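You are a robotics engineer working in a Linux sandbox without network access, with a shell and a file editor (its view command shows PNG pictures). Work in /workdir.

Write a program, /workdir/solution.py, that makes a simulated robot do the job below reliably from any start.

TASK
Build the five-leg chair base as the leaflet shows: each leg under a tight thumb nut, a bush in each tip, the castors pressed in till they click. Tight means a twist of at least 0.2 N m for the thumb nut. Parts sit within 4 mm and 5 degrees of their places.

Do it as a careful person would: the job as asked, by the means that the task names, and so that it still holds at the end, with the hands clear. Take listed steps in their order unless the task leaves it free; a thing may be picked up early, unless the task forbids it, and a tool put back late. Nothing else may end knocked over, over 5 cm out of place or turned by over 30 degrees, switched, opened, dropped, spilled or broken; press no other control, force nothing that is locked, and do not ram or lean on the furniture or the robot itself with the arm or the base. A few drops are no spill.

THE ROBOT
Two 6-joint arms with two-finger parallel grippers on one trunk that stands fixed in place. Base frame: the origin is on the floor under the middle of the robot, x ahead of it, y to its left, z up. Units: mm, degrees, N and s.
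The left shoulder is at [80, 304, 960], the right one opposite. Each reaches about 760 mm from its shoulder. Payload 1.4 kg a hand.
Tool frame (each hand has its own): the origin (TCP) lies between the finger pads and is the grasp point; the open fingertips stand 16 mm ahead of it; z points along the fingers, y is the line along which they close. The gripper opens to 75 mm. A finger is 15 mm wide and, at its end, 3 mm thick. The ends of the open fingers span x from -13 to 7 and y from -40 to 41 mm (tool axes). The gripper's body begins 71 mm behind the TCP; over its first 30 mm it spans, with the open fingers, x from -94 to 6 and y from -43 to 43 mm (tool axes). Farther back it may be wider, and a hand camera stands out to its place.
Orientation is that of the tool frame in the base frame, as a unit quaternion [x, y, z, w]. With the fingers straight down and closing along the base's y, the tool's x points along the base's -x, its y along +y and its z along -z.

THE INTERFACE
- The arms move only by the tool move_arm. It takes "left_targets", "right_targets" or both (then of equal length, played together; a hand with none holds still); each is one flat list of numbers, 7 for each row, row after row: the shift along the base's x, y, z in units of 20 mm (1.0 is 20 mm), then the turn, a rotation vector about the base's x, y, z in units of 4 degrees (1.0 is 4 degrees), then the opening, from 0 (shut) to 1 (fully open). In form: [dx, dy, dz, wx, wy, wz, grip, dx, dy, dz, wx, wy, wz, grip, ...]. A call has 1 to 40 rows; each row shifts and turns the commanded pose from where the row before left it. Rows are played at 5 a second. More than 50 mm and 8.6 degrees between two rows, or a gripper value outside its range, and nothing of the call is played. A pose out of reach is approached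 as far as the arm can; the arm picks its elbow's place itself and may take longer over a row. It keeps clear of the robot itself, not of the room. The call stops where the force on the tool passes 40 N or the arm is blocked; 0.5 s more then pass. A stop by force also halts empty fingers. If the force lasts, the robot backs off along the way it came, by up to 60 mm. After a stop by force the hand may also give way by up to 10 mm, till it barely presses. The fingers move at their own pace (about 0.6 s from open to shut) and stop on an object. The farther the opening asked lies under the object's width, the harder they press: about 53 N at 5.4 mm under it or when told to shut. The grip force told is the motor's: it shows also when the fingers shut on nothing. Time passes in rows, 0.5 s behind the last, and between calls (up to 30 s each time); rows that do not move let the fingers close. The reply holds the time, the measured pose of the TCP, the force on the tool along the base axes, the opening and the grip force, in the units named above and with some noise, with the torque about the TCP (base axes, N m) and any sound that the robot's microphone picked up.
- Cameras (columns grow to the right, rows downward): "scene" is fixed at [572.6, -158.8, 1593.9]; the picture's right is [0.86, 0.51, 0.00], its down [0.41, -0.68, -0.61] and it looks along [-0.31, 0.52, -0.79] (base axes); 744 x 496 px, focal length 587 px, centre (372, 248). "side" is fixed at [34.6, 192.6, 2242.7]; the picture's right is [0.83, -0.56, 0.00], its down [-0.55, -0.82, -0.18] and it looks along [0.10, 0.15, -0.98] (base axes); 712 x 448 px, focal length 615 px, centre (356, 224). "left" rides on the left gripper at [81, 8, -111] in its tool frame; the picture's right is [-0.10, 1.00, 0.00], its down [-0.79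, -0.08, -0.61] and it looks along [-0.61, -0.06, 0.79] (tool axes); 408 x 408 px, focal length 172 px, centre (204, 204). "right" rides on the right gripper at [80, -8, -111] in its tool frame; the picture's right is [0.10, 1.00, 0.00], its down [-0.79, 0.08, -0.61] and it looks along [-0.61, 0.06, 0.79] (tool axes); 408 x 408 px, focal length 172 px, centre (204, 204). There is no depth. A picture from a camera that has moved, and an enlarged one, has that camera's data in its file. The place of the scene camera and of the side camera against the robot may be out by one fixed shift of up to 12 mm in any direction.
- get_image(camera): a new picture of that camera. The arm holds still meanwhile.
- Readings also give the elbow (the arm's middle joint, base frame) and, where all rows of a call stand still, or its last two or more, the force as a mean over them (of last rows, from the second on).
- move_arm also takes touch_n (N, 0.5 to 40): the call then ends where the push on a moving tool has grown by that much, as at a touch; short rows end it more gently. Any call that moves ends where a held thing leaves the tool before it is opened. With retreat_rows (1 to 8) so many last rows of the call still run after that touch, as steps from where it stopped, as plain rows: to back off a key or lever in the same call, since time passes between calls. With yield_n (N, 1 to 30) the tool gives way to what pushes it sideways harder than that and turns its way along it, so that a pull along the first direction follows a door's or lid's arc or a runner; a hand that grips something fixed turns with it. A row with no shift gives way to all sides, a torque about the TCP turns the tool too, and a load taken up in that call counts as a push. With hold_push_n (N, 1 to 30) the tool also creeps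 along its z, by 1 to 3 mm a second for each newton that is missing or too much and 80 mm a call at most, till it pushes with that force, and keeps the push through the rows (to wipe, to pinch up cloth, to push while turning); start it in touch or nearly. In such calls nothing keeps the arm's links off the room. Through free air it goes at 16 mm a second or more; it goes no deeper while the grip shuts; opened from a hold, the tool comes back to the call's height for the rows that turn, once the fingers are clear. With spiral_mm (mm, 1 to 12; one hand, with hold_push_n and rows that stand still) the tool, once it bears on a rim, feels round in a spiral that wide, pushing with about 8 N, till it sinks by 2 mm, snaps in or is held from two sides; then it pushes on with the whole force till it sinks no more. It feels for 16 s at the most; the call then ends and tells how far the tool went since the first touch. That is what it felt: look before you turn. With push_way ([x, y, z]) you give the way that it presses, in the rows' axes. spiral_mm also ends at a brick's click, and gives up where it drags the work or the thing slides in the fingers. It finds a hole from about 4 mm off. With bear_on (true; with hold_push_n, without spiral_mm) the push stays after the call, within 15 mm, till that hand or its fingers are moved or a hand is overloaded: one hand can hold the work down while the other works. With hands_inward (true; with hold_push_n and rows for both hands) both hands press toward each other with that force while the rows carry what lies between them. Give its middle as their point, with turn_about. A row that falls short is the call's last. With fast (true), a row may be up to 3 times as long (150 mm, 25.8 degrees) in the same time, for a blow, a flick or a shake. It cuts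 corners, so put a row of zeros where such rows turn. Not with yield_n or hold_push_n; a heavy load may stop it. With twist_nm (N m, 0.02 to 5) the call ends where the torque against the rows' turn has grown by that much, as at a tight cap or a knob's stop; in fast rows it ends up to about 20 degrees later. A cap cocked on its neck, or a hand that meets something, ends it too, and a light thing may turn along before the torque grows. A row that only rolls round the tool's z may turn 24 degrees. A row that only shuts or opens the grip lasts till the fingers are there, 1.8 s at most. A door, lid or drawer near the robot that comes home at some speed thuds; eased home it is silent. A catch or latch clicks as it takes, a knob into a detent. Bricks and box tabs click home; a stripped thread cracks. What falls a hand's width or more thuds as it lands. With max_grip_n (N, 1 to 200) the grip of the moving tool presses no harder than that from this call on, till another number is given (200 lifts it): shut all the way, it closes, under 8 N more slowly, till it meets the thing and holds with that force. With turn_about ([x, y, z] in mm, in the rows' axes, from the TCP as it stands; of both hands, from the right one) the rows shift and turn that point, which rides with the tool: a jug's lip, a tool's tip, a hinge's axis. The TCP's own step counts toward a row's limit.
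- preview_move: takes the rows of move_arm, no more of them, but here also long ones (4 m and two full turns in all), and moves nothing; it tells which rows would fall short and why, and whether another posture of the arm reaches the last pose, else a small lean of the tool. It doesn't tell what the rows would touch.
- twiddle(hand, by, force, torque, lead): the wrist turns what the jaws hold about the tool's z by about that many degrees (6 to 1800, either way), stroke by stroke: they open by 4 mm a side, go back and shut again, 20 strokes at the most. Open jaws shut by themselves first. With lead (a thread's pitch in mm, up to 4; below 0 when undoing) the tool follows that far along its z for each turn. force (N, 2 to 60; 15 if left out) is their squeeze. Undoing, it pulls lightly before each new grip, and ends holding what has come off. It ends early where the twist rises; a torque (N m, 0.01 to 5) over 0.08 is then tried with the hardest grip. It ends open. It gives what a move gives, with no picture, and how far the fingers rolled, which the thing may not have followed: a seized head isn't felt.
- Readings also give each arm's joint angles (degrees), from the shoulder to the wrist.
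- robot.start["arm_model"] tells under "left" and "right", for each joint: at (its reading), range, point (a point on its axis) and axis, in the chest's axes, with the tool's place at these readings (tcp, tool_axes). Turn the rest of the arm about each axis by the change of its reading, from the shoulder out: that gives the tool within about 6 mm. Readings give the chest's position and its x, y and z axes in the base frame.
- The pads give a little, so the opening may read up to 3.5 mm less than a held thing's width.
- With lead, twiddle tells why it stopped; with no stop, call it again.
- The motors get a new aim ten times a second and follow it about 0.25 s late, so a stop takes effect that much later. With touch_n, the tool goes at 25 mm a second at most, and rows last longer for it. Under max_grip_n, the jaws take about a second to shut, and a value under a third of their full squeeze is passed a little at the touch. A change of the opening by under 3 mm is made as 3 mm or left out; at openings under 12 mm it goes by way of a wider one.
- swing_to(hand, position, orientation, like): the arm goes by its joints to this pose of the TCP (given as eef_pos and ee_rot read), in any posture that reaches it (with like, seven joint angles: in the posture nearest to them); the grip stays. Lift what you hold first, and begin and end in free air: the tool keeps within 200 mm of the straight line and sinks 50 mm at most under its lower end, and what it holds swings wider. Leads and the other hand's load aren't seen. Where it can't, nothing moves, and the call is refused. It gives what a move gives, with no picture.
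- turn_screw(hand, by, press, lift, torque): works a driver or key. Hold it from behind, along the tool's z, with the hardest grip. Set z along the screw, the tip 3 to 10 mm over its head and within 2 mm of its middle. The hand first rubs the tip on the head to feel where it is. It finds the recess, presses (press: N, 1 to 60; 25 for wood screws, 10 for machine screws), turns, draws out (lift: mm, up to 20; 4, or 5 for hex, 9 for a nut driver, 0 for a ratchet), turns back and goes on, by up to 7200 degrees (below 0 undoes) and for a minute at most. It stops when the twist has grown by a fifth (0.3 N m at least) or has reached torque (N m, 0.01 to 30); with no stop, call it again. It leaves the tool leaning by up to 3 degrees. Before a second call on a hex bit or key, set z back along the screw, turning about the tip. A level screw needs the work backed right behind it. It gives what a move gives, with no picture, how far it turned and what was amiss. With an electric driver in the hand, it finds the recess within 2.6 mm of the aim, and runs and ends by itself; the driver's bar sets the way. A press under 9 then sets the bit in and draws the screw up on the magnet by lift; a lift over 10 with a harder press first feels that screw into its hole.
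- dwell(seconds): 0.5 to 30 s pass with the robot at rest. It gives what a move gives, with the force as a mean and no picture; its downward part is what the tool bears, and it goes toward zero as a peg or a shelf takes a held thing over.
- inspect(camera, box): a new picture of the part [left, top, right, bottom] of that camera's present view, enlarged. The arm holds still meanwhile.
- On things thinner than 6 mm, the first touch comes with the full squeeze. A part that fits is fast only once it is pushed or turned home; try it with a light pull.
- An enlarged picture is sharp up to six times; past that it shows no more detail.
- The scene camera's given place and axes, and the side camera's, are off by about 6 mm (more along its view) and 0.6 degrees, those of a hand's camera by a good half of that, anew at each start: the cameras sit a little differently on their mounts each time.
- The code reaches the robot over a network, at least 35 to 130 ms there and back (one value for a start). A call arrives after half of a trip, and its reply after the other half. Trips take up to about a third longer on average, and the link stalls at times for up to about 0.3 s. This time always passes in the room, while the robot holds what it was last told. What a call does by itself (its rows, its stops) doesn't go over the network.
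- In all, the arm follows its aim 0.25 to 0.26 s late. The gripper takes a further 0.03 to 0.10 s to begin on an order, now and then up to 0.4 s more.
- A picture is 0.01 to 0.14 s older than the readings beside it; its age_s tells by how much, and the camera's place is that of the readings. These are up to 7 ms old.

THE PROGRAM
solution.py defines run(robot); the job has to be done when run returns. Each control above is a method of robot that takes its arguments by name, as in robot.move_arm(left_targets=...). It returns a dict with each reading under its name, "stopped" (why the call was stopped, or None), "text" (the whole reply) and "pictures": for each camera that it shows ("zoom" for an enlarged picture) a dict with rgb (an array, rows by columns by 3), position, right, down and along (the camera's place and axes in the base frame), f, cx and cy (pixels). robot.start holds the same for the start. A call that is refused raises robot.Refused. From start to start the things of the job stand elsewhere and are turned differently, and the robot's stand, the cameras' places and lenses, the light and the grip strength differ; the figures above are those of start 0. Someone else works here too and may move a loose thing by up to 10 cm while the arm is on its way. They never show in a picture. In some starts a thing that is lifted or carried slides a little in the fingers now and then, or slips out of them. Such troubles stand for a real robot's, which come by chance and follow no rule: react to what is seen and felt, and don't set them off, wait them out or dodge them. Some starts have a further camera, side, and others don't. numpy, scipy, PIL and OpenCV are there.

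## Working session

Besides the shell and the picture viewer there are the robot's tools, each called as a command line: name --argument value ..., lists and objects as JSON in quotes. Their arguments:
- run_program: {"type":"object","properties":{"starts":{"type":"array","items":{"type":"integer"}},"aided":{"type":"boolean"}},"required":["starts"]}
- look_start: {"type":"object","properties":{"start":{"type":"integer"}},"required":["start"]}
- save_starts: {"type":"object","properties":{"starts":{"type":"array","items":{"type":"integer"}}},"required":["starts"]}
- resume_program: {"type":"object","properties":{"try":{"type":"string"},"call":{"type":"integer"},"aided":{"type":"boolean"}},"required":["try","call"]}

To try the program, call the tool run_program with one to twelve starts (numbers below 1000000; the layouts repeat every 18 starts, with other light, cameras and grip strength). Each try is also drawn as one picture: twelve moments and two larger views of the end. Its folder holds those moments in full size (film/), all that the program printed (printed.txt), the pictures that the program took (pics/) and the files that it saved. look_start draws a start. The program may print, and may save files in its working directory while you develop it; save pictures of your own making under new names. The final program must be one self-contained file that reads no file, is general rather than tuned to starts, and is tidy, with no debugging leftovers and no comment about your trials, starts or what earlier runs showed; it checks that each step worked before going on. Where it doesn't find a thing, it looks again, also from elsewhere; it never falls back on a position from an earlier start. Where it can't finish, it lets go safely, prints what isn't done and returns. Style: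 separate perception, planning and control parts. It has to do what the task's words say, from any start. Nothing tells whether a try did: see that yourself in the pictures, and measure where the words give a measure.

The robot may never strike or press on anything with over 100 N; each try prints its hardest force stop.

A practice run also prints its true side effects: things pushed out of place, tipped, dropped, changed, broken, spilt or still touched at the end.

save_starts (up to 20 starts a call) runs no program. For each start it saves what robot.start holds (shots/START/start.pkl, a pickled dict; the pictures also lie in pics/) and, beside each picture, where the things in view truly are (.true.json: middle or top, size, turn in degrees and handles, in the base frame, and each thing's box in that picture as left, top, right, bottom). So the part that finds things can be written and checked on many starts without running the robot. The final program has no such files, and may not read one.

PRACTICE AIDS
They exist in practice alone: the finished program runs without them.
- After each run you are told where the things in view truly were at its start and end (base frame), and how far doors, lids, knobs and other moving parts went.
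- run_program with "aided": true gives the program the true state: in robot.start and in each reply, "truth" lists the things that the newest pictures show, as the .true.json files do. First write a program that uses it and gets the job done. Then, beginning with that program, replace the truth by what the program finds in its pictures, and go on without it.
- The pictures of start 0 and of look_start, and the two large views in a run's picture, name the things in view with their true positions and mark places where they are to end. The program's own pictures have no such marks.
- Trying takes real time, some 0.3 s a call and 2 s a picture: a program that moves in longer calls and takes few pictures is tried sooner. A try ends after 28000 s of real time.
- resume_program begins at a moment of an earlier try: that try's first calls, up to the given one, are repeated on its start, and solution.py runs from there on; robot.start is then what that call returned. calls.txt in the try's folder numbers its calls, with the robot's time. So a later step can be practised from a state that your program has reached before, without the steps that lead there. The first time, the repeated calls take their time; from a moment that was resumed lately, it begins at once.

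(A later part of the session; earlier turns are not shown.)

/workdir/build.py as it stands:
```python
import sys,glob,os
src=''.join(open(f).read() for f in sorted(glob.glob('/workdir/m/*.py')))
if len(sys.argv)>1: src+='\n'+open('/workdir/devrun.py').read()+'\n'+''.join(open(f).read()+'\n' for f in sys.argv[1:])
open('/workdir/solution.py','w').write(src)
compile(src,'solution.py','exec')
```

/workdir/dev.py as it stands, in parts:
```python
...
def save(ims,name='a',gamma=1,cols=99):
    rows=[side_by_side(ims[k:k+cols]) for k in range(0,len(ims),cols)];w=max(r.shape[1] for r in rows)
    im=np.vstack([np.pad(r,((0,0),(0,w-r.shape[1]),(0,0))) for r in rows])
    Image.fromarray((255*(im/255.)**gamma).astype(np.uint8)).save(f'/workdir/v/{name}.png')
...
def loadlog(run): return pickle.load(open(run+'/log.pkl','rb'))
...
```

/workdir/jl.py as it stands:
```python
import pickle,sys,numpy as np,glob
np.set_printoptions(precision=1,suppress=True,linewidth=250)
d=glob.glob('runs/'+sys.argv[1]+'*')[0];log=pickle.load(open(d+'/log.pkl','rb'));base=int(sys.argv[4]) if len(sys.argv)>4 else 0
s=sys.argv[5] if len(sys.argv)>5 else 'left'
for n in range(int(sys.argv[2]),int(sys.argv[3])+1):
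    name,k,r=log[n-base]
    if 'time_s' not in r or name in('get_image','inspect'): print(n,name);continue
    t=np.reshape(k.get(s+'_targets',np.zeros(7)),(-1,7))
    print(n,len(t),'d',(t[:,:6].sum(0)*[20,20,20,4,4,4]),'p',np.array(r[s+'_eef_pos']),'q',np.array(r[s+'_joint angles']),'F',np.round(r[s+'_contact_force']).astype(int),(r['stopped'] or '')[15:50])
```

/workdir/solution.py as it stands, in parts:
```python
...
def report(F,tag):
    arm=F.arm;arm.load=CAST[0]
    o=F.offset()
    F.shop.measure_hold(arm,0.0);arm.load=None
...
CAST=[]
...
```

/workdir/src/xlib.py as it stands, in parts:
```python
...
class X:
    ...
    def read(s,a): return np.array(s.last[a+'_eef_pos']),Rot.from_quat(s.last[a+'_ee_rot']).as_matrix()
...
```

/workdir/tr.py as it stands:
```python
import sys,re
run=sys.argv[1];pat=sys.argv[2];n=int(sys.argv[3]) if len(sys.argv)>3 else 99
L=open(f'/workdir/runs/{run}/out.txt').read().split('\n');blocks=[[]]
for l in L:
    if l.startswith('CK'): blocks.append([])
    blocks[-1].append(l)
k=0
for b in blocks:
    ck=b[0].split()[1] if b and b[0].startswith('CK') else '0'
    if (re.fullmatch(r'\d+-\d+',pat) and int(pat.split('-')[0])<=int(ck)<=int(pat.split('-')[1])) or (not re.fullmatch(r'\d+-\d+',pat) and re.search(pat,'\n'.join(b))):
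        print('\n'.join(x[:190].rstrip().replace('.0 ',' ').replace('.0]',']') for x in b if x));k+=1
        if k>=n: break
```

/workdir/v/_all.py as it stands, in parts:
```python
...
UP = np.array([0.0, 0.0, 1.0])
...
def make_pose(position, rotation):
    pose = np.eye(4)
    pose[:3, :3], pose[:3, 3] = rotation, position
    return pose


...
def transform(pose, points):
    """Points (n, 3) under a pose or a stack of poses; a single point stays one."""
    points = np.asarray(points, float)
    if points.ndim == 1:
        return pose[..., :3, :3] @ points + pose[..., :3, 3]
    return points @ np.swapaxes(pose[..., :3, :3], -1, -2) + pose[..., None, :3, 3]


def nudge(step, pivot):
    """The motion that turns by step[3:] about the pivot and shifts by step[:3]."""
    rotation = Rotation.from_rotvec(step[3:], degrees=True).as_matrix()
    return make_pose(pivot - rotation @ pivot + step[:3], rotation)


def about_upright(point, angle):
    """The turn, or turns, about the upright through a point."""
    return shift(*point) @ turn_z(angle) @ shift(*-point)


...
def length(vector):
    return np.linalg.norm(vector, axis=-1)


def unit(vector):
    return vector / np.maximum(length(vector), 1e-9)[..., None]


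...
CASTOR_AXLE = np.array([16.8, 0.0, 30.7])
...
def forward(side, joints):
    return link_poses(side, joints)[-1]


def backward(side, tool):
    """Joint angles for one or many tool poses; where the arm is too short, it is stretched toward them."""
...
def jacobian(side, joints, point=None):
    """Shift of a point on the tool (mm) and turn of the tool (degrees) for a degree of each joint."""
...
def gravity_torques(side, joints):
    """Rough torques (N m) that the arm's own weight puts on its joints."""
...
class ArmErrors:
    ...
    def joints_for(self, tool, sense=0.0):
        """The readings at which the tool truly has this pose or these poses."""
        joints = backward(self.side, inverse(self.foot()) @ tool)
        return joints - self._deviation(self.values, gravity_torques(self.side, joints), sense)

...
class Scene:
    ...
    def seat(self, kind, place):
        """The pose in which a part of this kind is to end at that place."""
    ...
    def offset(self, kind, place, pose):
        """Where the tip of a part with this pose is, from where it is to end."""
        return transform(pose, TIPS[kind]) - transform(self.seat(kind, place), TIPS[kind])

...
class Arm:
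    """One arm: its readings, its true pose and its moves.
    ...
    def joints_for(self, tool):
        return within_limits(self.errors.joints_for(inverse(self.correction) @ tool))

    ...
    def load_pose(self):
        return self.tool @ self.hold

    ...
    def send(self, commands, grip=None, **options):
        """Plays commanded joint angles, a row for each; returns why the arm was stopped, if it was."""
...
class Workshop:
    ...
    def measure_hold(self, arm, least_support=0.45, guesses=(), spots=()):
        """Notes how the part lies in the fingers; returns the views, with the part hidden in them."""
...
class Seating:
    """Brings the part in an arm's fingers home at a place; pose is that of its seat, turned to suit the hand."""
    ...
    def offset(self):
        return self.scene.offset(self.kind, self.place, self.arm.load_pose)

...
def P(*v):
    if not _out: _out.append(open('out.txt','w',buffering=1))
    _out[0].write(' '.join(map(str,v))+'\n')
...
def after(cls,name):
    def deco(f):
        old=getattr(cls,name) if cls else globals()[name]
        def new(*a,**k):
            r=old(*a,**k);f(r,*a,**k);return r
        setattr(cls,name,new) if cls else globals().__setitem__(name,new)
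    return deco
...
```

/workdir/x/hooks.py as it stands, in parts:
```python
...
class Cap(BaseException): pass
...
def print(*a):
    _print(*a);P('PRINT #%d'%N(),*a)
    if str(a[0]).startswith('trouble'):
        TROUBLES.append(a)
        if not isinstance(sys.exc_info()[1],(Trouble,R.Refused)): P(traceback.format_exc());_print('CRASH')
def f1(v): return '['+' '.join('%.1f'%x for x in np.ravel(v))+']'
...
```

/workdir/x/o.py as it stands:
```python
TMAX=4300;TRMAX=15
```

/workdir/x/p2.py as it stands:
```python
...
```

resume_program --try "053_start115" --call 1107

```text
start 115: the program ran to its end; ended at 2668 s after 81 calls; force stops 0; side effects: star castor wheel is still touched; picture: runs/054_start115/film.png
truly, at the start (base frame, mm): base hub middle [490.0, 250.0, 779.0], turned -90.0 degrees; base leg middle [345.0, 594.0, 760.0], turned -90.0 degrees; castor bush middle [340.0, -55.0, 760.0], turned -65.0 degrees; base leg middle [409.0, 594.0, 760.0], turned -90.0 degrees; castor bush middle [401.0, -60.0, 760.0], turned -90.0 degrees; base leg middle [473.0, 594.0, 760.0], turned -90.0 degrees; castor bush middle [451.0, -75.0, 760.0], turned 129.0 degrees; base leg middle [537.0, 594.0, 760.0], turned -90.0 degrees; castor bush middle [568.0, -22.0, 760.0], turned -6.0 degrees; base leg middle [601.0, 594.0, 760.0], turned -90.0 degrees; castor bush middle [745.0, -28.0, 751.0], turned 8.0 degrees; thumb nut middle [325.0, 0.0, 757.0], turned -90.0 degrees; braked castor middle [326.0, -199.0, 772.0], turned 139.0 degrees; thumb nut middle [408.0, -15.0, 757.0], turned 179.0 degrees; braked castor middle [416.0, -130.0, 788.0], turned 0.0 degrees; thumb nut middle [490.0, -16.0, 757.0], turned -132.0 degrees
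truly, at the end (base frame, mm): base hub middle [453.0, 286.0, 779.0], turned -87.0 degrees; base leg middle [434.0, 172.0, 786.0], turned -105.0 degrees; castor bush middle [398.0, 462.0, 792.0], turned 5.0 degrees; base leg middle [347.0, 281.0, 786.0], turned -177.0 degrees; castor bush middle [416.0, 106.0, 792.0], turned -69.0 degrees; base leg middle [423.0, 398.0, 786.0], turned 111.0 degrees; castor bush middle [278.0, 278.0, 792.0], turned 43.0 degrees; base leg middle [559.0, 361.0, 786.0], turned 39.0 degrees; castor bush middle [613.0, 405.0, 792.0], turned 38.0 degrees; base leg middle [566.0, 222.0, 786.0], turned -33.0 degrees; castor bush middle [645.0, 294.0, 760.0], turned -131.0 degrees; thumb nut middle [511.0, 323.0, 805.0], turned 145.0 degrees; braked castor middle [326.0, -198.0, 772.0], turned 139.0 degrees; thumb nut middle [408.0, 284.0, 805.0], turned -144.0 degrees; braked castor middle [413.0, 92.0, 818.0], turned -105.0 degrees; thumb nut middle [451.0, 231.0, 805.0], turned -128.0 degrees
capped
not done: 3 of the 5 places lack their castor
```

```bash
cd /workdir; d=$(ls -d runs/* | tail -1); echo $d; cut -c1-200 $d/out.txt
```

```text
runs/054_start115
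CK 1107 t2544 cpu4
MOVE Pick castor [309  22 766] t36 164/0.88 c16 l t4 J5+1 J6+23 el99 op67
  recheck #1112 True 0.90 [-0.4 0.1 0.4 0.3 -0.1 -0.1] 
  lower #1114 [1.6 0.2 -0.1] [0.2 -0.3 -0.2]
  grasp w48.3/48.6 [0.9 0.0 0.4 0.0 0.0 0.0]
  held #1118 0.97 [-0.4 -0.1 -0.6 0.1 -0.3 -0.2] tilt35
  dest 4 [618. 173. 792.] t0 l t40 J5-16 J6-17 el69
  held #1123 0.94 [-0.1 0.0 0.1 -0.1 0.1 -0.0] tilt1
  seat #1123 4 corr [-1.0 0.8 -0.1] off [-3.6 5.5 45.3] cam[0.1 0.1 -0.1 -0.0 -0.0 -0.0] hub 1.00[0.9 0.0 0.0 -0.1] leg 0.97[-0.5 0.5 0.0 -0.1] bush 0.85[0.0 0.2 0.0 0.0]
  held #1127 0.93 [0.0 -0.0 -0.0 -0.0 -0.0 -0.0] tilt1
  seat #1127 4 corr [-1.1 0.6 -0.4] off [-1.3 1.8 46.9] cam[0.3 -0.2 -0.4 -0.0 0.1 -0.0] hub 1.00[0.1 0.1 0.0 -0.1] leg 0.95[-0.8 0.3 0.0 -0.1] bush 0.84[-0.2 0.0 0.0 0.0]
  lower #1130 [-0.9 1.3 -0.3] [-1.5 1.5 -2.1] [0.8 -0.3 0.4]
  held #1134 0.94 [1.3 0.0 -4.2 0.0 7.4 0.1] tilt7
  peck #1134 -- aside [0.6 -0.4] at [1.3 -0.7 23.6] h 20.8 18.6 end [2.8 -0.6] Fz3 el63 
  held #1138 0.97 [0.5 0.0 -2.5 -0.0 4.3 -0.0] tilt5
  seat #1138 4 corr [-0.9 0.3 -0.9] off [-1.6 1.4 50.3] cam[0.8 -1.1 -0.9 -0.0 0.2 -0.1] hub 1.00[-0.2 -0.4 0.0 -0.1] leg 0.97[-0.7 0.6 0.0 -0.5] bush 0.75[-0.5 -0.1 0.0 0.0]
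  held #1142 0.97 [-0.0 0.0 0.1 -0.0 -0.1 0.0] tilt1
  seat #1142 4 corr [-0.7 0.2 -0.5] off [-1.0 -0.6 49.1] cam[0.5 -0.6 -0.5 -0.0 -0.0 -0.1] hub 1.00[0.2 -0.2 0.0 -0.0] leg 0.97[-0.2 0.6 0.0 -0.5] bush 0.84[0.1 -0.2 0.0 0.0]
  lower #1143 [0.3 -0.5 0.3]
  held #1146 0.96 [0.0 0.0 -0.1 0.0 0.3 0.0] tilt2
  held #1149 0.97 [-0.0 0.0 0.0 -0.0 -0.0 0.0] tilt2
  peck #1149 IN aside [0.1 0.1] at [0.3 -0.4 23.5] h 16.6 9.4 end [0.4 0.6] Fz3 el84 
  sink #1150 h2.2 [-2.1 2.4 0.4 0.8 0.4] Fz4
  occupant #1155 castor 4 0.96 home [-0.3 0.4 2.0 -0.1 -0.4 0.1] 
CK 1155 t2624 cpu15
MOVE Pick castor [632 164 825] t0 163/0.96 c22 l t40 J5-17 J6-17 el70 op67
  lower #1160 [1.4 1.2 1.7] [0.4 1.3 -1.1]
  grasp w48.3/48.6 [-0.2 0.0 -0.1 0.0 0.2 0.0]
  sink #1161 h2.0 [0.3 2.4 -0.0 -0.4 0.0] Fz-0
  sink #1162 h-0.5 [-0.8 3.1 0.1 0.1 0.0] Fz3
lead/N [-0.05  0.41  0.31  1.07  0.2   0.07]
  held #1164 0.95 [-1.2 -0.5 -1.2 0.2 0.3 -0.6] tilt1
    before pre [-0.8 3.1 -0.5] now [-1.2 2.5 1.2] axis [-0.2 0.7 0.9] clicked False
  !! move_arm #1165 stopped in row 9 (left hand): the arm was blocked; the commanded pose is now the measured one []
  held #1168 0.95 [-0.1 -0.0 0.2 0.0 -0.3 -0.0] tilt0
    F12 pre [-0.2 3.8 3.3] now [0.1 3.6 3.3] axis [-0.4 0.2 1.1] clicked False
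  !! move_arm #1169 stopped in row 12 (left hand): the arm was blocked; the commanded pose is now the measured one []
  held #1172 0.96 [-0.0 -0.0 0.1 0.1 -0.2 -0.0] tilt1
    F20 pre [-0.1 4.0 3.2] now [-0.0 3.9 3.2] axis [-0.5 0.1 1.2] clicked False
  !! move_arm #1173 stopped in row 13 (left hand): the arm was blocked; the commanded pose is now the measured one []
  held #1176 0.97 [0.1 0.0 -0.1 -0.0 0.1 0.0] tilt1
    F28 pre [0.1 4.1 3.1] now [-0.0 4.2 3.1] axis [-0.6 0.1 1.5] clicked False
  !! move_arm #1177 stopped in row 9 (left hand): the arm was blocked; the commanded pose is now the measured one []
  held #1180 0.96 [-0.8 -0.0 2.2 -0.1 -3.7 -0.1] tilt4
    F36 pre [-1.4 4.4 5.9] now [1.4 2.5 4.9] axis [-2.1 -3.6 1.4] clicked False
  !! move_arm #1181 stopped in row 9 (left hand): the arm was blocked; the commanded pose is now the measured one []
  held #1184 0.97 [-6.7 0.1 9.8 -0.3 -19.6 -0.1] tilt20
    F44 pre [-13.8 12.8 10.1] now [1.6 2.7 7.7] axis [-11.0 -17.1 2.1] clicked False
  held #1187 0.91 [3.5 -0.1 -4.2 0.2 8.9 -0.0] tilt14
    ease pre [12.3 -6.4 4.7] now [5.3 -1.8 4.7] axis [-7.9 -11.1 1.2] clicked False
PRINT #1187 capped
PRINT #1188 not done: 3 of the 5 places lack their castor
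END t2668 cpu20 rss236
```

```bash
cd /workdir && cat > x/p1.py <<'E'
RESUME=('053_start115',1107);TMAX=4300;TRMAX=1
def report(F,tag):
    arm=F.arm;arm.load=CAST[0]
    o=F.offset()
    F.shop.measure_hold(arm,0.0);arm.load=None
    out=F.scene.seat('castor',F.place)[:3,0]
    P('   ',tag,'pre',f1(o),'now',f1(F.offset()),'lean out %.1f'%np.degrees(arm.load_pose[:3,2]@out),'clicked',arm.clicked)
CAST=[]
@after(Seating,'enter')
def _(r,F): CAST[:]=[F.arm.load]
def press(F):
    arm, castor, start = F.arm, F.arm.load_pose, F.arm.tool
    axle, ease = transform(castor, CASTOR_AXLE), arm.joints + arm.BIAS
    wiggle = arm.joints_for(about_upright(castor[:3, 3], 1.0) @ start) - arm.joints_for(start)
    report(F,'before')
    for force,slant in STEPS:
        lead = arm.lead(castor[:3,:3]@[-np.sin(np.radians(slant)),0,-np.cos(np.radians(slant))], axle)
        forces=[force]*8;turns=np.array([0, 0, 1, 1, -1, -1, 0, 0]) * force / 9
        arm.send(ease + np.outer(forces, lead) + np.outer(turns, wiggle))
        report(F,'F%d s%d'%(force,slant))
        if arm.clicked or length(F.offset() * [1.6, 1.6, 1]) > 22: break
    arm.send([ease] * 3);report(F,'ease')
    raise Cap()
Seating._press=press
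E
echo 'STEPS=[(12,8),(20,8),(24,8),(28,8),(32,8),(36,8),(44,8)]' > x/p2.py
python build.py x/hooks.py x/p1.py x/p2.py
```

```text
(no output)
```

resume_program --try "053_start115" --call 1107

```text
start 115: the program ran to its end; ended at 2628 s after 40 calls; force stops 0; side effects: none; picture: runs/055_start115/film.png
truly, at the start (base frame, mm): base hub middle [490.0, 250.0, 779.0], turned -90.0 degrees; base leg middle [345.0, 594.0, 760.0], turned -90.0 degrees; castor bush middle [340.0, -55.0, 760.0], turned -65.0 degrees; base leg middle [409.0, 594.0, 760.0], turned -90.0 degrees; castor bush middle [401.0, -60.0, 760.0], turned -90.0 degrees; base leg middle [473.0, 594.0, 760.0], turned -90.0 degrees; castor bush middle [451.0, -75.0, 760.0], turned 129.0 degrees; base leg middle [537.0, 594.0, 760.0], turned -90.0 degrees; castor bush middle [568.0, -22.0, 760.0], turned -6.0 degrees; base leg middle [601.0, 594.0, 760.0], turned -90.0 degrees; castor bush middle [745.0, -28.0, 751.0], turned 8.0 degrees; thumb nut middle [325.0, 0.0, 757.0], turned -90.0 degrees; braked castor middle [326.0, -199.0, 772.0], turned 139.0 degrees; thumb nut middle [408.0, -15.0, 757.0], turned 179.0 degrees; braked castor middle [416.0, -130.0, 788.0], turned 0.0 degrees; thumb nut middle [490.0, -16.0, 757.0], turned -132.0 degrees
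truly, at the end (base frame, mm): base hub middle [459.0, 272.0, 779.0], turned -91.0 degrees; base leg middle [433.0, 159.0, 786.0], turned -109.0 degrees; castor bush middle [414.0, 451.0, 792.0], turned 1.0 degrees; base leg middle [352.0, 273.0, 786.0], turned 179.0 degrees; castor bush middle [411.0, 94.0, 792.0], turned -73.0 degrees; base leg middle [435.0, 385.0, 786.0], turned 108.0 degrees; castor bush middle [283.0, 274.0, 792.0], turned 39.0 degrees; base leg middle [569.0, 340.0, 786.0], turned 35.0 degrees; castor bush middle [625.0, 380.0, 792.0], turned 34.0 degrees; base leg middle [567.0, 200.0, 786.0], turned -36.0 degrees; castor bush middle [623.0, 159.0, 792.0], turned 76.0 degrees; thumb nut middle [519.0, 305.0, 805.0], turned 141.0 degrees; braked castor middle [326.0, -198.0, 772.0], turned 139.0 degrees; thumb nut middle [413.0, 272.0, 805.0], turned -148.0 degrees; braked castor middle [406.0, 80.0, 818.0], turned -109.0 degrees; thumb nut middle [453.0, 217.0, 805.0], turned -131.0 degrees
trouble: the castor slipped out of the fingers
capped
not done: 3 of the 5 places lack their castor
```

```bash
cd /workdir; d=$(ls -d runs/* | tail -1); echo $d; cut -c1-160 $d/out.txt | grep -v "seat #" | tail -42
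```

```text
runs/055_start115
CK 1107 t2544 cpu1
MOVE Pick castor [309  22 766] t36 164/0.88 c16 l t4 J5+1 J6+23 el99 op67
  recheck #1112 True 0.92 [-0.5 0.2 0.3 0.3 -0.1 -0.0] 
  lower #1113 [1.2 0.9 -0.1]
  grasp w48.3/48.6 [1.5 0.0 0.4 0.0 0.1 0.0]
  held #1117 0.94 [-0.9 -0.2 -0.9 0.1 -0.2 -0.2] tilt35
  dest 4 [618. 173. 792.] t0 l t40 J5-16 J6-17 el69
  !! move_arm #1118 stopped in row 7 (left hand): the held thing left the tool; the commanded pose is now the measured one []
PRINT #1119 trouble: the castor slipped out of the fingers
  occupant #1130 castor 4 0.18 NOT [0.2 -0.1 9.0 0.5 0.2 -30.9] 
  occupant #1133 castor 4 0.12 NOT [0.0 0.2 4.5 -0.4 0.2 113.8] 
  occupant #1136 bush 4 0.86 home [0.2 -0.2 0.7 -0.2 0.1 0.0] 
  find [395.4 -87.4] False cpu4 ['castor [441 -62 763] t90 121/0.77']
survey #1146 1 missing [0, 0, 0, 0] weak []
CK 1146 t2618 cpu14
PRINT #1146 capped
PRINT #1147 not done: 3 of the 5 places lack their castor
END t2628 cpu14 rss267
```

```bash
cd /workdir && sed -i 's/TRMAX=1$/TRMAX=4/' x/p1.py && python build.py x/hooks.py x/p1.py x/p2.py
```

```text
(no output)
```

resume_program --try "053_start115" --call 1107

```text
start 115: the program ran to its end; ended at 2628 s after 53 calls; force stops 0; side effects: star castor wheel is still touched; picture: runs/056_start115/film.png
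truly, at the start (base frame, mm): base hub middle [490.0, 250.0, 779.0], turned -90.0 degrees; base leg middle [345.0, 594.0, 760.0], turned -90.0 degrees; castor bush middle [340.0, -55.0, 760.0], turned -65.0 degrees; base leg middle [409.0, 594.0, 760.0], turned -90.0 degrees; castor bush middle [401.0, -60.0, 760.0], turned -90.0 degrees; base leg middle [473.0, 594.0, 760.0], turned -90.0 degrees; castor bush middle [451.0, -75.0, 760.0], turned 129.0 degrees; base leg middle [537.0, 594.0, 760.0], turned -90.0 degrees; castor bush middle [568.0, -22.0, 760.0], turned -6.0 degrees; base leg middle [601.0, 594.0, 760.0], turned -90.0 degrees; castor bush middle [745.0, -28.0, 751.0], turned 8.0 degrees; thumb nut middle [325.0, 0.0, 757.0], turned -90.0 degrees; braked castor middle [326.0, -199.0, 772.0], turned 139.0 degrees; thumb nut middle [408.0, -15.0, 757.0], turned 179.0 degrees; braked castor middle [416.0, -130.0, 788.0], turned 0.0 degrees; thumb nut middle [490.0, -16.0, 757.0], turned -132.0 degrees
truly, at the end (base frame, mm): base hub middle [196.0, 487.0, 747.0], turned -24.0 degrees; base leg middle [287.0, 430.0, 790.0], turned -31.0 degrees; base leg middle [224.0, 425.0, 665.0], turned -61.0 degrees; base leg middle [112.0, 508.0, 669.0], turned 166.0 degrees; castor bush middle [241.0, 382.0, 612.0], turned 137.0 degrees; base leg middle [106.0, 565.0, 798.0], turned 137.0 degrees; castor bush middle [54.0, 605.0, 822.0], turned 137.0 degrees; base leg middle [214.0, 517.0, 872.0], turned 48.0 degrees; castor bush middle [225.0, 528.0, 939.0], turned 149.0 degrees; thumb nut middle [138.0, 511.0, 784.0], turned -138.0 degrees; braked castor middle [326.0, -198.0, 772.0], turned 139.0 degrees; thumb nut middle [195.0, 443.0, 720.0], turned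 -44.0 degrees; braked castor middle [338.0, 364.0, 822.0], turned -31.0 degrees; thumb nut middle [226.0, 446.0, 780.0], turned -38.0 degrees; braked castor middle [213.0, 512.0, 961.0], turned 48.0 degrees; thumb nut middle [190.0, 488.0, 820.0], turned 145.0 degrees
capped
not done: 3 of the 5 places lack their castor
```

```bash
cd /workdir; d=$(ls -d runs/* | tail -1); echo $d; cut -c1-160 $d/out.txt | grep -v "seat #\|held #" | tail -42
```

```text
runs/056_start115
CK 1107 t2544 cpu1
MOVE Pick castor [309  22 766] t36 164/0.88 c16 l t4 J5+1 J6+23 el99 op67
  recheck #1112 True 0.92 [-0.4 -0.1 0.3 0.2 -0.0 -0.1] 
  lower #1113 [1.1 1.0 -0.4]
  grasp w48.3/48.6 [1.5 0.0 0.1 0.0 0.3 0.0]
  dest 4 [618. 173. 792.] t0 l t40 J5-16 J6-17 el69
  lower #1132 [0.8 0.3 2.7] [-0.0 0.6 -0.3]
  peck #1136 IN aside [0.6 -0.4] at [0.6 0.2 22.9] h 20.0 7.5 end [-1.2 1.5] Fz2 el65 
  sink #1137 h1.8 [-2.0 2.3 0.2 0.1 0.3] Fz1
  sink #1139 h1.6 [-2.2 0.9 0.1 0.0 0.2] Fz1
    before pre [-2.2 0.9 1.6] now [-2.0 0.9 1.6] lean out -0.1 clicked False
    F12 s8 pre [-5.7 3.5 -2.9] now [-5.7 3.5 -2.9] lean out 0.9 clicked False
  !! move_arm #1145 stopped in row 9 (left hand): the arm was blocked; the commanded pose is now the measured one []
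    F20 s8 pre [-1.3 1.6 2.7] now [-1.3 1.7 2.8] lean out -0.1 clicked False
  !! move_arm #1149 stopped in row 12 (left hand): the arm was blocked; the commanded pose is now the measured one []
    F24 s8 pre [-1.6 1.2 2.9] now [-1.4 1.2 2.9] lean out -0.3 clicked False
  !! move_arm #1153 stopped in row 13 (left hand): the arm was blocked; the commanded pose is now the measured one ['heard: snap']
    F28 s8 pre [-0.9 1.4 1.1] now [-1.1 1.5 1.4] lean out -0.3 clicked True
    ease pre [-1.5 0.4 1.6] now [-1.6 0.5 1.6] lean out -0.3 clicked True
PRINT #1159 capped
PRINT #1160 not done: 3 of the 5 places lack their castor
END t2628 cpu12 rss236
```

```bash
cd /workdir && python jl.py 056_start115 1139 1158 1107 | cut -c1-190; python - <<'E'
from dev import *
np.set_printoptions(precision=2,suppress=True,linewidth=250)
# statics of the planned push: which force results if the joints deliver given shares of their torque
def solve(q,slant,F,share,fric):
    T=forward('left',q);axle=transform(T,[-1.5,0,8.]);J=jacobian('left',q,axle)
    J=np.r_[np.degrees(J[:3])/1000,J[3:]]
    out=unit(T[:3,2]*[1,1,0]);d=-np.sin(np.radians(slant))*out-np.cos(np.radians(slant))*UP
    tau=J[:3].T@(F*d);g=gravity_torques('left',q)
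    K=Arm.STIFFNESS;flex=np.radians(np.array([.05,.05,.05,.45,.45,.45]));Ke=1/(1/K+flex)
    t=tau*share*Ke/K
    fr=(Arm.LAG+Arm.LAG_PER_LOAD*abs(abs(g)-abs(t)))*np.radians(1)*K*fric
    t=t-np.sign(t)*np.minimum(fr,abs(t))
    # hand free to turn about the axle
    n=np.linalg.solve(J,np.r_[0,0,0,T[:3,1]]);a=(n@t)/(n@(Ke*n));t=t-Ke*n*a
    w=np.linalg.solve(J.T,t)
    return tau,'F %.1f slant %.1f pitch %.1f'%(-w[2],np.degrees(np.arctan2(-w[:3]@out,-w[2])),np.degrees(a))
for name,q in (('t43',[11.6,51.1,68.7,20,73.6,-17.7]),('t29',[-5.5,57.8,51.4,46.5,105.9,26.7])):
    q=np.array(q);print(name,gravity_torques('left',q))
    for share in ([1]*6,[1,.9,1,1,1,1],[1,1,.9,1,1,1],[1,1,1,1.1,1,1]):
        print(share,solve(q,20,36,np.array(share),0)[1],'|',solve(q,20,36,np.array(share),1))
E
```

```text
1139 3 d [ 0.6  2.  13.2  0.5 -0.6  0.5] p [629.7 149.3 849.1] q [ 11.2  49.4   0.   72.8  15.4  72.6 -17.2] F [-8  1  1] 
1140 get_image
1141 inspect
1142 9 d [-57.6  18.2 -61.9   4.1  14.8   1.7] p [627.1 151.5 844.2] q [ 11.1  49.7   0.   72.9  16.   72.9 -17.2] F [ 6 -1 11] 
1143 get_image
1144 inspect
1145 9 d [-53.7  15.2 -41.5   3.4  12.2   0.9] p [629.1 150.8 848. ] q [ 11.1  49.4   0.   72.8  15.6  72.6 -17.2] F [2 0 3] 9 (left hand): the arm was blocked;
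1146 1 d [0. 0. 0. 0. 0. 0.] p [630.4 150.  850.3] q [ 11.1  49.3   0.   72.8  15.5  72.5 -17.3] F [-1  0 -1] 
1147 get_image
1148 inspect
1149 12 d [-151.6   42.3 -140.9    9.9   36.8    2.9] p [628.8 150.9 847.7] q [ 11.   49.4   0.   72.9  15.6  72.4 -17.2] F [-4  2  3] 12 (left hand): the arm was blocked
1150 1 d [0. 0. 0. 0. 0. 0.] p [630.1 149.8 850.5] q [ 11.1  49.3   0.   72.8  15.4  72.3 -17.2] F [0 0 0] 
1151 get_image
1152 inspect
1153 13 d [-180.4   50.  -153.5   11.9   42.9    3.3] p [628.7 151.1 846. ] q [ 11.   49.3   0.   73.7  14.6  72.5 -17.1] F [-4  0  3] 13 (left hand): the arm was blocked
1154 1 d [0. 0. 0. 0. 0. 0.] p [630.3 150.1 848.8] q [ 11.   49.2   0.   73.5  14.4  72.3 -17.1] F [1 0 0] 
1155 get_image
1156 inspect
1157 3 d [ 1.  -1.8  3.1  0.1 -0.1 -0.2] p [629.9 149.  849. ] q [ 11.2  49.1   0.   73.5  14.4  72.3 -17.1] F [-3  0 -2] 
1158 get_image
t43 [ 0.   12.47  6.12  1.15  0.1  -0.  ]
[1, 1, 1, 1, 1, 1] F 31.7 slant 19.5 pitch -0.0 | (array([-2.63, 20.76, 15.67,  6.69,  1.56, -0.02]), 'F 28.5 slant 20.0 pitch 0.1')
[1, 0.9, 1, 1, 1, 1] F 28.3 slant 25.9 pitch -0.2 | (array([-2.63, 20.76, 15.67,  6.69,  1.56, -0.02]), 'F 25.4 slant 26.4 pitch -0.1')
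[1, 1, 0.9, 1, 1, 1] F 31.0 slant 19.4 pitch 0.4 | (array([-2.63, 20.76, 15.67,  6.69,  1.56, -0.02]), 'F 27.9 slant 19.8 pitch 0.5')
[1, 1, 1, 1.1, 1, 1] F 30.7 slant 25.0 pitch 0.2 | (array([-2.63, 20.76, 15.67,  6.69,  1.56, -0.02]), 'F 27.6 slant 25.6 pitch 0.3')
t29 [ 0.   12.83  5.93  0.82 -0.12  0.  ]
[1, 1, 1, 1, 1, 1] F 31.7 slant 19.7 pitch -0.0 | (array([ 3.64, 19.57, 13.44,  4.7 , -1.99,  0.09]), 'F 28.6 slant 19.2 pitch 0.1')
[1, 0.9, 1, 1, 1, 1] F 28.7 slant 23.5 pitch -0.2 | (array([ 3.64, 19.57, 13.44,  4.7 , -1.99,  0.09]), 'F 25.9 slant 23.0 pitch -0.1')
[1, 1, 0.9, 1, 1, 1] F 30.9 slant 19.9 pitch 0.3 | (array([ 3.64, 19.57, 13.44,  4.7 , -1.99,  0.09]), 'F 28.0 slant 19.4 pitch 0.3')
[1, 1, 1, 1.1, 1, 1] F 31.0 slant 22.8 pitch 0.1 | (array([ 3.64, 19.57, 13.44,  4.7 , -1.99,  0.09]), 'F 28.0 slant 22.4 pitch 0.1')
```

```bash
cd /workdir && cat > t62.py <<'E'
from dev import *
import re
np.set_printoptions(precision=2,suppress=True,linewidth=250)
rows=[]
for d in sorted(glob.glob('runs/05[13]_start*')):
    log=loadlog(d);cmd=None
    for n,(name,a,r) in enumerate(log):
        if 'refused' in r: continue
        if name=='swing_to' and a['hand']=='left': cmd=make_pose(np.array(a['position']),Rotation.from_quat(a['orientation']).as_matrix())
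        if name=='move_arm' and 'left_targets' in a and cmd is not None:
            t=np.reshape(a['left_targets'],(-1,7))
            for row in t: cmd=nudge(row[:6]*[20,20,20,4,4,4],cmd[:3,3])@cmd
            if r['stopped']: cmd=None;continue
            q=np.delete(r['left_joint angles'],2);F=np.array(r['left_contact_force']);M=np.array(r['left_moment'])
            if F[2]>7 and r['left_grip_width']>45 and r['left_finger_force']>20 and r['left_eef_pos'][2]>815:
                qc=backward('left',cmd);J=jacobian('left',q);J=np.r_[np.degrees(J[:3])/1000,J[3:]]
                rows.append(np.r_[qc-q,-J.T@np.r_[F,M],gravity_torques('left',q),gravity_torques('left',qc),F[2]])
rows=np.array(rows);print(len(rows));np.save('v/press.npy',rows)
for j in range(6):
    e,t,g,gc=rows[:,j],rows[:,6+j],rows[:,12+j],rows[:,18+j]
    for cols in ([np.radians(e),1+0*e],[np.radians(e),1+0*e,gc-g]):
        A=np.array(cols).T;x=np.linalg.lstsq(A,t,rcond=None)[0];print(j,x,'rms %.2f'%np.std(A@x-t),'range',e.min().round(1),e.max().round(1),end=' | ')
    print()
E
python t62.py
```

```text
179
0 [80.    0.05] rms 0.31 range -3.2 3.0 | 0 [80.    0.05  0.  ] rms 0.31 range -3.2 3.0 | 
1 [76.45 -0.02] rms 0.60 range 0.1 8.6 | 1 [75.64  0.04 -0.14] rms 0.60 range 0.1 8.6 | 
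2 [75.96  0.03] rms 0.79 range -1.7 6.2 | 2 [68.37  0.14 -0.54] rms 0.79 range -1.7 6.2 | 
3 [ 9.04 -0.07] rms 0.57 range -28.1 16.9 | 3 [ 9.15 -0.06  0.05] rms 0.57 range -28.1 16.9 | 
4 [ 9.53 -0.01] rms 0.14 range -15.0 19.4 | 4 [ 9.5  -0.01 -0.07] rms 0.14 range -15.0 19.4 | 
5 [5.91 0.01] rms 0.09 range -4.4 2.0 | 5 [5.9  0.   2.42] rms 0.09 range -4.4 2.0 | 
```

```bash
cd /workdir && python - <<'E'
s=open('x/p1.py').read()
s=s.replace("    raise Cap()\n","    global TMAX\n    TMAX=0\n").replace("        report(F,'F%d s%d'%(force,slant))\n","        P('    F%d s%d'%(force,slant),f1(F.offset()))\n")
open('x/p1.py','w').write(s)
E
echo 'STEPS=[(f,s) for f in (19,22,25,28,32) for s in (16,8,0,-8)]' > x/p2.py
python build.py x/hooks.py x/p1.py x/p2.py
```

```text
(no output)
```

resume_program --try "053_start115" --call 1107

```text
start 115: the program ran to its end; ended at 2636 s after 56 calls; force stops 0; side effects: none; picture: runs/057_start115/film.png
truly, at the start (base frame, mm): base hub middle [490.0, 250.0, 779.0], turned -90.0 degrees; base leg middle [345.0, 594.0, 760.0], turned -90.0 degrees; castor bush middle [340.0, -55.0, 760.0], turned -65.0 degrees; base leg middle [409.0, 594.0, 760.0], turned -90.0 degrees; castor bush middle [401.0, -60.0, 760.0], turned -90.0 degrees; base leg middle [473.0, 594.0, 760.0], turned -90.0 degrees; castor bush middle [451.0, -75.0, 760.0], turned 129.0 degrees; base leg middle [537.0, 594.0, 760.0], turned -90.0 degrees; castor bush middle [568.0, -22.0, 760.0], turned -6.0 degrees; base leg middle [601.0, 594.0, 760.0], turned -90.0 degrees; castor bush middle [745.0, -28.0, 751.0], turned 8.0 degrees; thumb nut middle [325.0, 0.0, 757.0], turned -90.0 degrees; braked castor middle [326.0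, -199.0, 772.0], turned 139.0 degrees; thumb nut middle [408.0, -15.0, 757.0], turned 179.0 degrees; braked castor middle [416.0, -130.0, 788.0], turned 0.0 degrees; thumb nut middle [490.0, -16.0, 757.0], turned -132.0 degrees
truly, at the end (base frame, mm): base hub middle [459.0, 272.0, 779.0], turned -91.0 degrees; base leg middle [433.0, 158.0, 786.0], turned -109.0 degrees; castor bush middle [414.0, 451.0, 792.0], turned 1.0 degrees; base leg middle [352.0, 273.0, 786.0], turned 179.0 degrees; base leg middle [435.0, 385.0, 786.0], turned 108.0 degrees; castor bush middle [283.0, 274.0, 792.0], turned 39.0 degrees; base leg middle [569.0, 340.0, 786.0], turned 35.0 degrees; castor bush middle [625.0, 380.0, 792.0], turned 35.0 degrees; base leg middle [567.0, 200.0, 786.0], turned -36.0 degrees; castor bush middle [623.0, 159.0, 792.0], turned 76.0 degrees; thumb nut middle [518.0, 305.0, 805.0], turned 141.0 degrees; braked castor middle [326.0, -198.0, 772.0], turned 139.0 degrees; thumb nut middle [413.0, 272.0, 805.0], turned -148.0 degrees; braked castor middle [406.0, 80.0, 818.0], turned -109.0 degrees; thumb nut middle [453.0, 216.0, 805.0], turned -131.0 degrees; braked castor middle [636.0, 388.0, 818.0], turned 36.0 degrees
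capped
not done: 2 of the 5 places lack their castor
```

```bash
cd /workdir; d=$(ls -d runs/* | tail -1); echo $d; cut -c1-160 $d/out.txt | grep -v "seat #\|held #" | sed 's/(left hand).*one//' | tail -52
```

```text
runs/057_start115
CK 1107 t2544 cpu1
MOVE Pick castor [309  22 766] t36 164/0.88 c16 l t4 J5+1 J6+23 el99 op67
  recheck #1112 True 0.89 [-0.5 0.2 0.3 0.3 -0.1 -0.0] 
  lower #1113 [1.5 0.6 -0.0]
  grasp w48.3/48.6 [2.0 0.0 0.5 0.0 0.2 0.0]
  dest 0 [616. 394. 792.] t0 l t35 J5+7 J6+13 el67
  lower #1131 [-0.1 0.5 0.0]
  peck #1137 IN aside [0.7 0.2] at [0.6 0.7 23.2] h 15.1 4.5 end [-1.7 0.4] Fz0 el62 
  sink #1137 h4.4 [-1.7 0.4 0.6 1.6 1.1] Fz0
  sink #1141 h-0.1 [-2.0 2.0 -0.0 0.0 0.1] Fz4
    before pre [-2.0 2.0 -0.1] now [-2.1 1.9 -0.1] lean out 0.1 clicked False
  !! move_arm #1144 stopped in row 11  []
    F19 s16 [-1.9 0.2 1.2]
  !! move_arm #1146 stopped in row 11  []
    F19 s8 [-1.3 0.4 1.2]
  !! move_arm #1148 stopped in row 10  []
    F19 s0 [0.3 2.9 1.5]
    F19 s-8 [-3.5 4.0 -7.5]
  !! move_arm #1151 stopped in row 9  []
    F22 s16 [-1.5 -0.0 1.5]
  !! move_arm #1153 stopped in row 11  ['heard: snap']
    F22 s8 [-1.4 0.0 -0.2]
    ease pre [-1.4 0.6 0.3] now [-1.4 1.2 0.4] lean out -0.2 clicked True
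  occupant #1162 castor 0 0.93 home [0.0 -0.0 1.2 -0.3 -0.2 0.4] 
CK 1162 t2631 cpu10
PRINT #1162 capped
PRINT #1163 not done: 2 of the 5 places lack their castor
END t2636 cpu10 rss234
```

```bash
cd /workdir && python tr.py 053_start119 811-900 | cut -c1-170 | grep -v "seat #\|held #" | head -30; python jl.py 053_start119 699 703 0 right; python jl.py 053_start119 756 756 0 right; cat m/50_space.py | sed -n 40,90p; grep -n STRETCHED m/*.py | head -3
```

```text
CK 811 t1965 cpu280
MOVE Pick castor [ 634 -174  795] t2 126/0.81 c3 r t28 J5+6 J6+17 el60 op67
  recheck #814 True 0.87 [0.3 -0.2 0.8 0.2 0.3 0]
  lower #815 [-0.5 -0.5 0.4]
  grasp w48.6/48.6 [1 0 1.6 0 0.2 0]
  dest None [347. -17. 758.] t47 r t20 J5+14 J6-42 el65
  lower #824 [-1.8 -0.9 -0.6] [0.1 1.8 -0.5]
  recheck #829 True 0.90 [2.2 -1.8 1.7 0.1 -0.6 -0.3]
CK 829 t2015 cpu297
MOVE Drag nut [734 -69 740] t5 61/0.68 c10 r t56 J5+3 J6-84 el44 op0
  recheck #832 True 0.74 [-1.7 2.9 -0.4 -4.4 1.3 0]
  recheck #839 True 0.72 [12.4 -1.3 2.4 2.7 -0.1 0.2]
  drag plan [-33.1 -11.3] went [-22.5 -9.8 2.1 -1.7 1.2 0.3] [1.1 -2 2.1] [0.3 -0.3 0.9]
CK 839 t2046 cpu308
MOVE Pick nut [712 -79 742] t3 63/0.72 c25 r t51 J5+1 J6+9 el50 op44
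  recheck #842 True 0.61 [0.4 0 0 0 0 0]
  lower #843 [-0.3 0.3 1.2]
  grasp w25.2/26.2 [2.7 0 1.6 0 0.2 0]
  dest None [302. 135. 740.] t0 r t56 J5+0 J6+6 el126
  lower #851 [-0.2 -0.5 0.2]
  recheck #856 True 0.74 [5.8 3.9 0 0 0 0]
CK 856 t2078 cpu314
MOVE Pick nut [308 139 751] t0 63/0.74 c0 l t0 J5+0 J6-51 el118 op44
  recheck #861 True 0.94 [-0.9 -2.1 0 0 0 0]
  lower #862 [0.7 0.2 0.1]
  grasp w25.2/26.2 [-0.4 0 0.5 0 0.1 -0]
  dest 1 [422. 203. 788.] t0 l t1 J5+1 J6+96 el101
  peck #872 IN aside [0 0] at [0.2 -0.3 9.8] h 7.8 end [-0.2 -0.3] Fz6 el99 [1 1.8 -1.6] [0.2 -0.3 -0.2]
  strokes 0.10 0.10 0.04 0.12 0.13 0.10 0.07 0.08 0.12 0.09 0.10 0.35
  tighten 0.01/28 0.31/28 0.40/26 0.52/23
699 27 d [420.6 -38.1 -23.5  34.  -62.4 -23.4] p [723.8 -78.3 835.4] q [19.4 76.4  0.  30.4 18.2 94.4  1.4] F [ 1  2 -2] 27 (right hand): the force on the t
700 1 d [0. 0. 0. 0. 0. 0.] p [730.5 -74.9 860.6] q [19.5 73.8  0.  32.2 15.5 94.3  1.5] F [-16  -5   1] 
701 5 d [ 10.2   7.8 -35.2   2.4  -1.8   0.7] p [724.7 -74.  794.2] q [19.4 80.4  0.  31.8 12.6 93.3  1.9] F [-18  -6  -2] 4 (right hand): the force on the to
702 1 d [0. 0. 0. 0. 0. 0.] p [721.5 -74.8 782.5] q [19.5 81.5  0.  31.3 13.1 93.3  1.9] F [15  5 -3] 
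703 1 d [0. 0. 0. 0. 0. 0.] p [722.3 -74.4 786.8] q [19.5 80.7  0.  32.4 12.2 93.3  1.9] F [-8 -4  0] 
756 20 d [ 120.4   43.4 -133.9   61.1   -1.1  -65.4] p [723.9 -72.  795.8] q [19.5 80.4  0.  31.2 13.3 92.7  1.4] F [-27  -9   3] 
        """How far the points, at each of the poses, are above all within margin of them."""
        placed = transform(poses, points)
        return (placed[..., 2] - self.top(placed, margin)).min(-1)


def joint_line(start, goal, step=6.5):
    count = int(abs(goal - start).max() / step) + 1
    return start + np.linspace(0, 1, count + 1)[1:, None] * (goal - start)


def one_way_down(side, joints, point, drop):
    """Turns of the joints, none of them small, that together take a point on the tool straight down by drop."""
    wanted, freedom = np.array([0.7, 1.7, 1.7, 0.0, 0.0, 1.2]), np.array([0.01, 1, 1, 20, 20, 0.01])
    slopes = jacobian(side, joints, point)[:3]
    return wanted + freedom * (slopes.T @ np.linalg.solve(slopes * freedom @ slopes.T, -drop * UP - slopes @ wanted))


def raised(errors, tool, heights):
    """The poses that high over a tool pose, each drawn in as far as it takes not to stretch the elbow more."""
    inward = unit((shoulder(errors.side) - tool[:3, 3]) * [1, 1, 0])
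    tools = shift(z=np.asarray(heights))[..., None, :, :] @ shift(*np.outer(inward, np.arange(0, 60, 0.3))) @ tool
    elbows = np.minimum(errors.joints_for(tools)[..., 2], min(errors.joints_for(tool)[2], STRETCHED))
    return np.take_along_axis(tools, elbows.argmax(-1)[..., None, None, None], -3)[..., 0, :, :]


def plan_route(errors, start, goal, points, relief):
    """Joint readings that take the hand (its points, tool frame) up, across and down, no higher than needed."""
    def rise(joints, height):
        tool = errors.links(joints)[-1]
        lift = height - transform(tool, points)[:, 2].min()
        if lift < 3:
            return joints[None]
        lifts = np.linspace(0, lift, int(lift / 22) + 2)[1:]
        return np.r_[[joints], within_limits(errors.joints_for(raised(errors, tool, lifts)))]

    for height in relief.heights.min() + np.arange(40, 320, 20):
        up, down = rise(start, height), rise(goal, height)[::-1]
        for via in (down[0], np.r_[up[-1, 0], down[0, 1:]], np.r_[down[0, 0], up[-1, 1:]]):
            dense = np.r_[joint_line(up[-1], via, 2), joint_line(via, down[0], 2)]
            if relief.gap(errors.links(dense)[-1], points, 20).min() > 14:
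                return np.r_[up[1:], joint_line(up[-1], via), joint_line(via, down[0]), down[1:]]
    raise Trouble("there is no free way for the arm")


def hand_pose(side, reach, swing, height, roll=0.0, tilt=0.0, tilt_way=0.0):
    """A tool pose by its place round the shoulder; the fingers tilt outward, or tilt_way from that."""
    foot = shoulder(side) * [1, 1, 0]
    return (shift(*foot) @ turn_z(swing) @ shift(reach, 0, height) @ turn_z(tilt_way) @ turn_y(-tilt)
            @ turn_z(roll - tilt_way) @ FINGERS_DOWN)
m/20_models.py:266:STRETCHED = 36.0            # with the elbow straighter than this, friction reads as a large force
m/50_space.py:61:    elbows = np.minimum(errors.joints_for(tools)[..., 2], min(errors.joints_for(tool)[2], STRETCHED))
m/60_control.py:158:        if stopped and self.joints[2] < STRETCHED:
```

```bash
cd /workdir && python tr.py 053_start115 1189-1600 | cut -c1-170 | grep -v "seat #\|held #\|find \|!!" | head -70
```

```text
CK 1189 t2705 cpu337
MOVE NoneType
  occupant #1192 bush 4 0.49 NOT [1.1 -1.4 3.4 0.8 1.2 -0]
  occupant #1195 bush 4 0.61 NOT [0.7 0.2 6.5 0.4 1.2 -0]
survey #1265 8 missing [0, 0, 0, 0] weak ['bush [620 172 796] t1 44/0.61']
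CK 1265 t2873 cpu399
MOVE NoneType
  occupant #1268 bush 4 0.28 home [0.7 -0.5 0.9 0.4 0.7 -0]
  occupant #1271 bush 4 0.63 NOT [0.7 0.2 6.6 0.3 1.2 0]
survey #1362 8 missing [0, 0, 0, 0] weak ['bush [620 173 796] t1 46/0.63']
CK 1362 t3067 cpu503
MOVE NoneType
  occupant #1365 bush 4 0.50 NOT [1.1 -1.3 3.5 0.9 1.2 0]
  occupant #1368 bush 4 0.62 NOT [0.8 0.2 6.5 0.3 1.2 0]
survey #1438 8 missing [0, 0, 0, 0] weak ['bush [620 173 796] t1 46/0.62']
CK 1438 t3227 cpu571
MOVE NoneType
CK 1438 t3227 cpu572
MOVE Pick castor [641 156 821] t29 103/0.72 c28 l t39 J5-17 J6-18 el63 op67
  recheck #1441 True 0.79 [-0.4 0.2 0.4 -0.1 -0 -0.3]
  lower #1443 [1.1 1.4 1.3] [0.3 1 -1]
  grasp w48.5/48.6 [0.5 0 0.4 0 0.2 0]
  dest None [284. 560. 756.] t47 l t3 J5-0 J6-2 el97
  lower #1451 [-0.2 0.8 0.8]
  recheck #1456 True 0.92 [1 -1.6 0.2 0.3 -0.3 0.1]
CK 1456 t3292 cpu577
MOVE Pick castor [308 583 766] t47 184/0.92 c15 l t7 J5-0 J6-1 el81 op67
  recheck #1459 True 0.93 [0 0.1 0.2 0 -0.1 -0]
  lower #1460 [-0.4 0.7 0.3]
  grasp w48.3/48.6 [0.4 0 0.9 0 0.1 0]
  dest 0 [618. 393. 792.] t0 l t40 J5+18 J6+26 el71
  lower #1475 [-1.6 -0.2 -2.8] [-0.4 0.6 0.7]
  peck #1477 -- aside [0.6 0.4] at [0.2 1 23.9] h 21 19.9 end [5.5 4] Fz5 el66
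  lower #1486 [0.1 0.3 1.3]
  peck #1492 IN aside [0.6 -0.1] at [0.7 0.2 24.5] h 17.9 9.2 end [-0.3 0.8] Fz2 el73
  sink #1493 h1.7 [-1.6 0.9 0.1 0.3 0.4] Fz1
  sink #1494 h-0.1 [-0.7 -0.6 0.2 -0.1 0.2] Fz5
  press [-0.8 -1.6 0.2] 1/849.5 -1/850.5 2/849 -0/850.8 2/844.8 -1/849 -1/849.3
  occupant #1506 castor 0 0.97 home [-0.2 -0.1 1.2 -0.1 -0.6 1.7]
CK 1506 t3370 cpu587
MOVE Pick castor [ 572 -124  793] t4 117/0.73 c37 r t26 J5+11 J6+29 el66 op67
  recheck #1511 True 0.94 [-0.8 0.5 0.9 0.3 0.3 -0.3]
  lower #1512 [0.9 -0.9 0.4]
  grasp w49.0/48.6 [3 0 -0 0 0.5 0]
  dest None [286.  37. 756.] t47 r t20 J5-20 J6+63 el82
  lower #1521 [1.2 -1 1] [0.8 -0.7 1]
  recheck #1526 True 0.81 [-6.3 4.2 -1.5 -3.9 -6.4 0.1]
CK 1526 t3414 cpu597
MOVE Pick castor [309  25 768] t40 172/0.81 c21 l t20 J5-6 J6+16 el63 op67
  recheck #1531 True 0.90 [0.9 -3.1 -1.2 -1.9 -3.2 -0.1]
  lower #1532 [1.3 0.6 0.5]
  grasp w48.3/48.6 [0.5 0 1.3 0 0.1 0]
  dest 2 [277. 283. 792.] t0 l t20 J5-20 J6-99 el139
  lower #1546 [0.5 0.8 0.1]
  peck #1555 IN aside [-0.2 -0.7] at [0.4 0.2 23.3] h 18.7 14.8 10.1 end [-0.5 0] Fz2 el138
  sink #1556 h4.3 [-1.5 0.5 0.2 -0.1 -0] Fz1
  occupant #1563 castor 2 0.92 NOT [0.3 0.3 2.9 -0.4 0.2 59.2]
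CK 1563 t3472 cpu605
MOVE Pick castor [269 267 826] t0 161/0.92 c51 l t10 J5-9 J6+54 el134 op67
  lower #1567 [-0.1 0.9 -0.1]
  grasp w48.3/48.6 [0.7 0 0.6 0 0.1 -0]
  sink #1568 h2.9 [-0.7 -0.1 -0.3 0.2 -0] Fz-0
  sink #1571 h1.6 [0.1 0 -0.2 0.2 0.3] Fz5
  press [-0.9 0.5 1.3] 8/840.4 16/839.7 21/838.7 4/840.1 -1/840.9 0/840.9
  occupant #1582 castor 2 0.81 home [0.2 -0.6 1.5 0 0.1 -1]
  occupant #1585 castor 0 0.91 home [-0.1 0.2 1.5 0.2 0 1.8]
  occupant #1588 castor 1 0.87 home [-0.6 0.1 1.6 0.1 0.2 -0.1]
  occupant #1591 castor 2 0.81 home [-0.7 0.4 2.1 -0.3 -1.1 -1.4]
  occupant #1594 castor 3 0.84 home [-1.1 -0.1 2 0.6 -0 -0.1]
PRINT #1595 not done: 1 of the 5 places lack their bush
```

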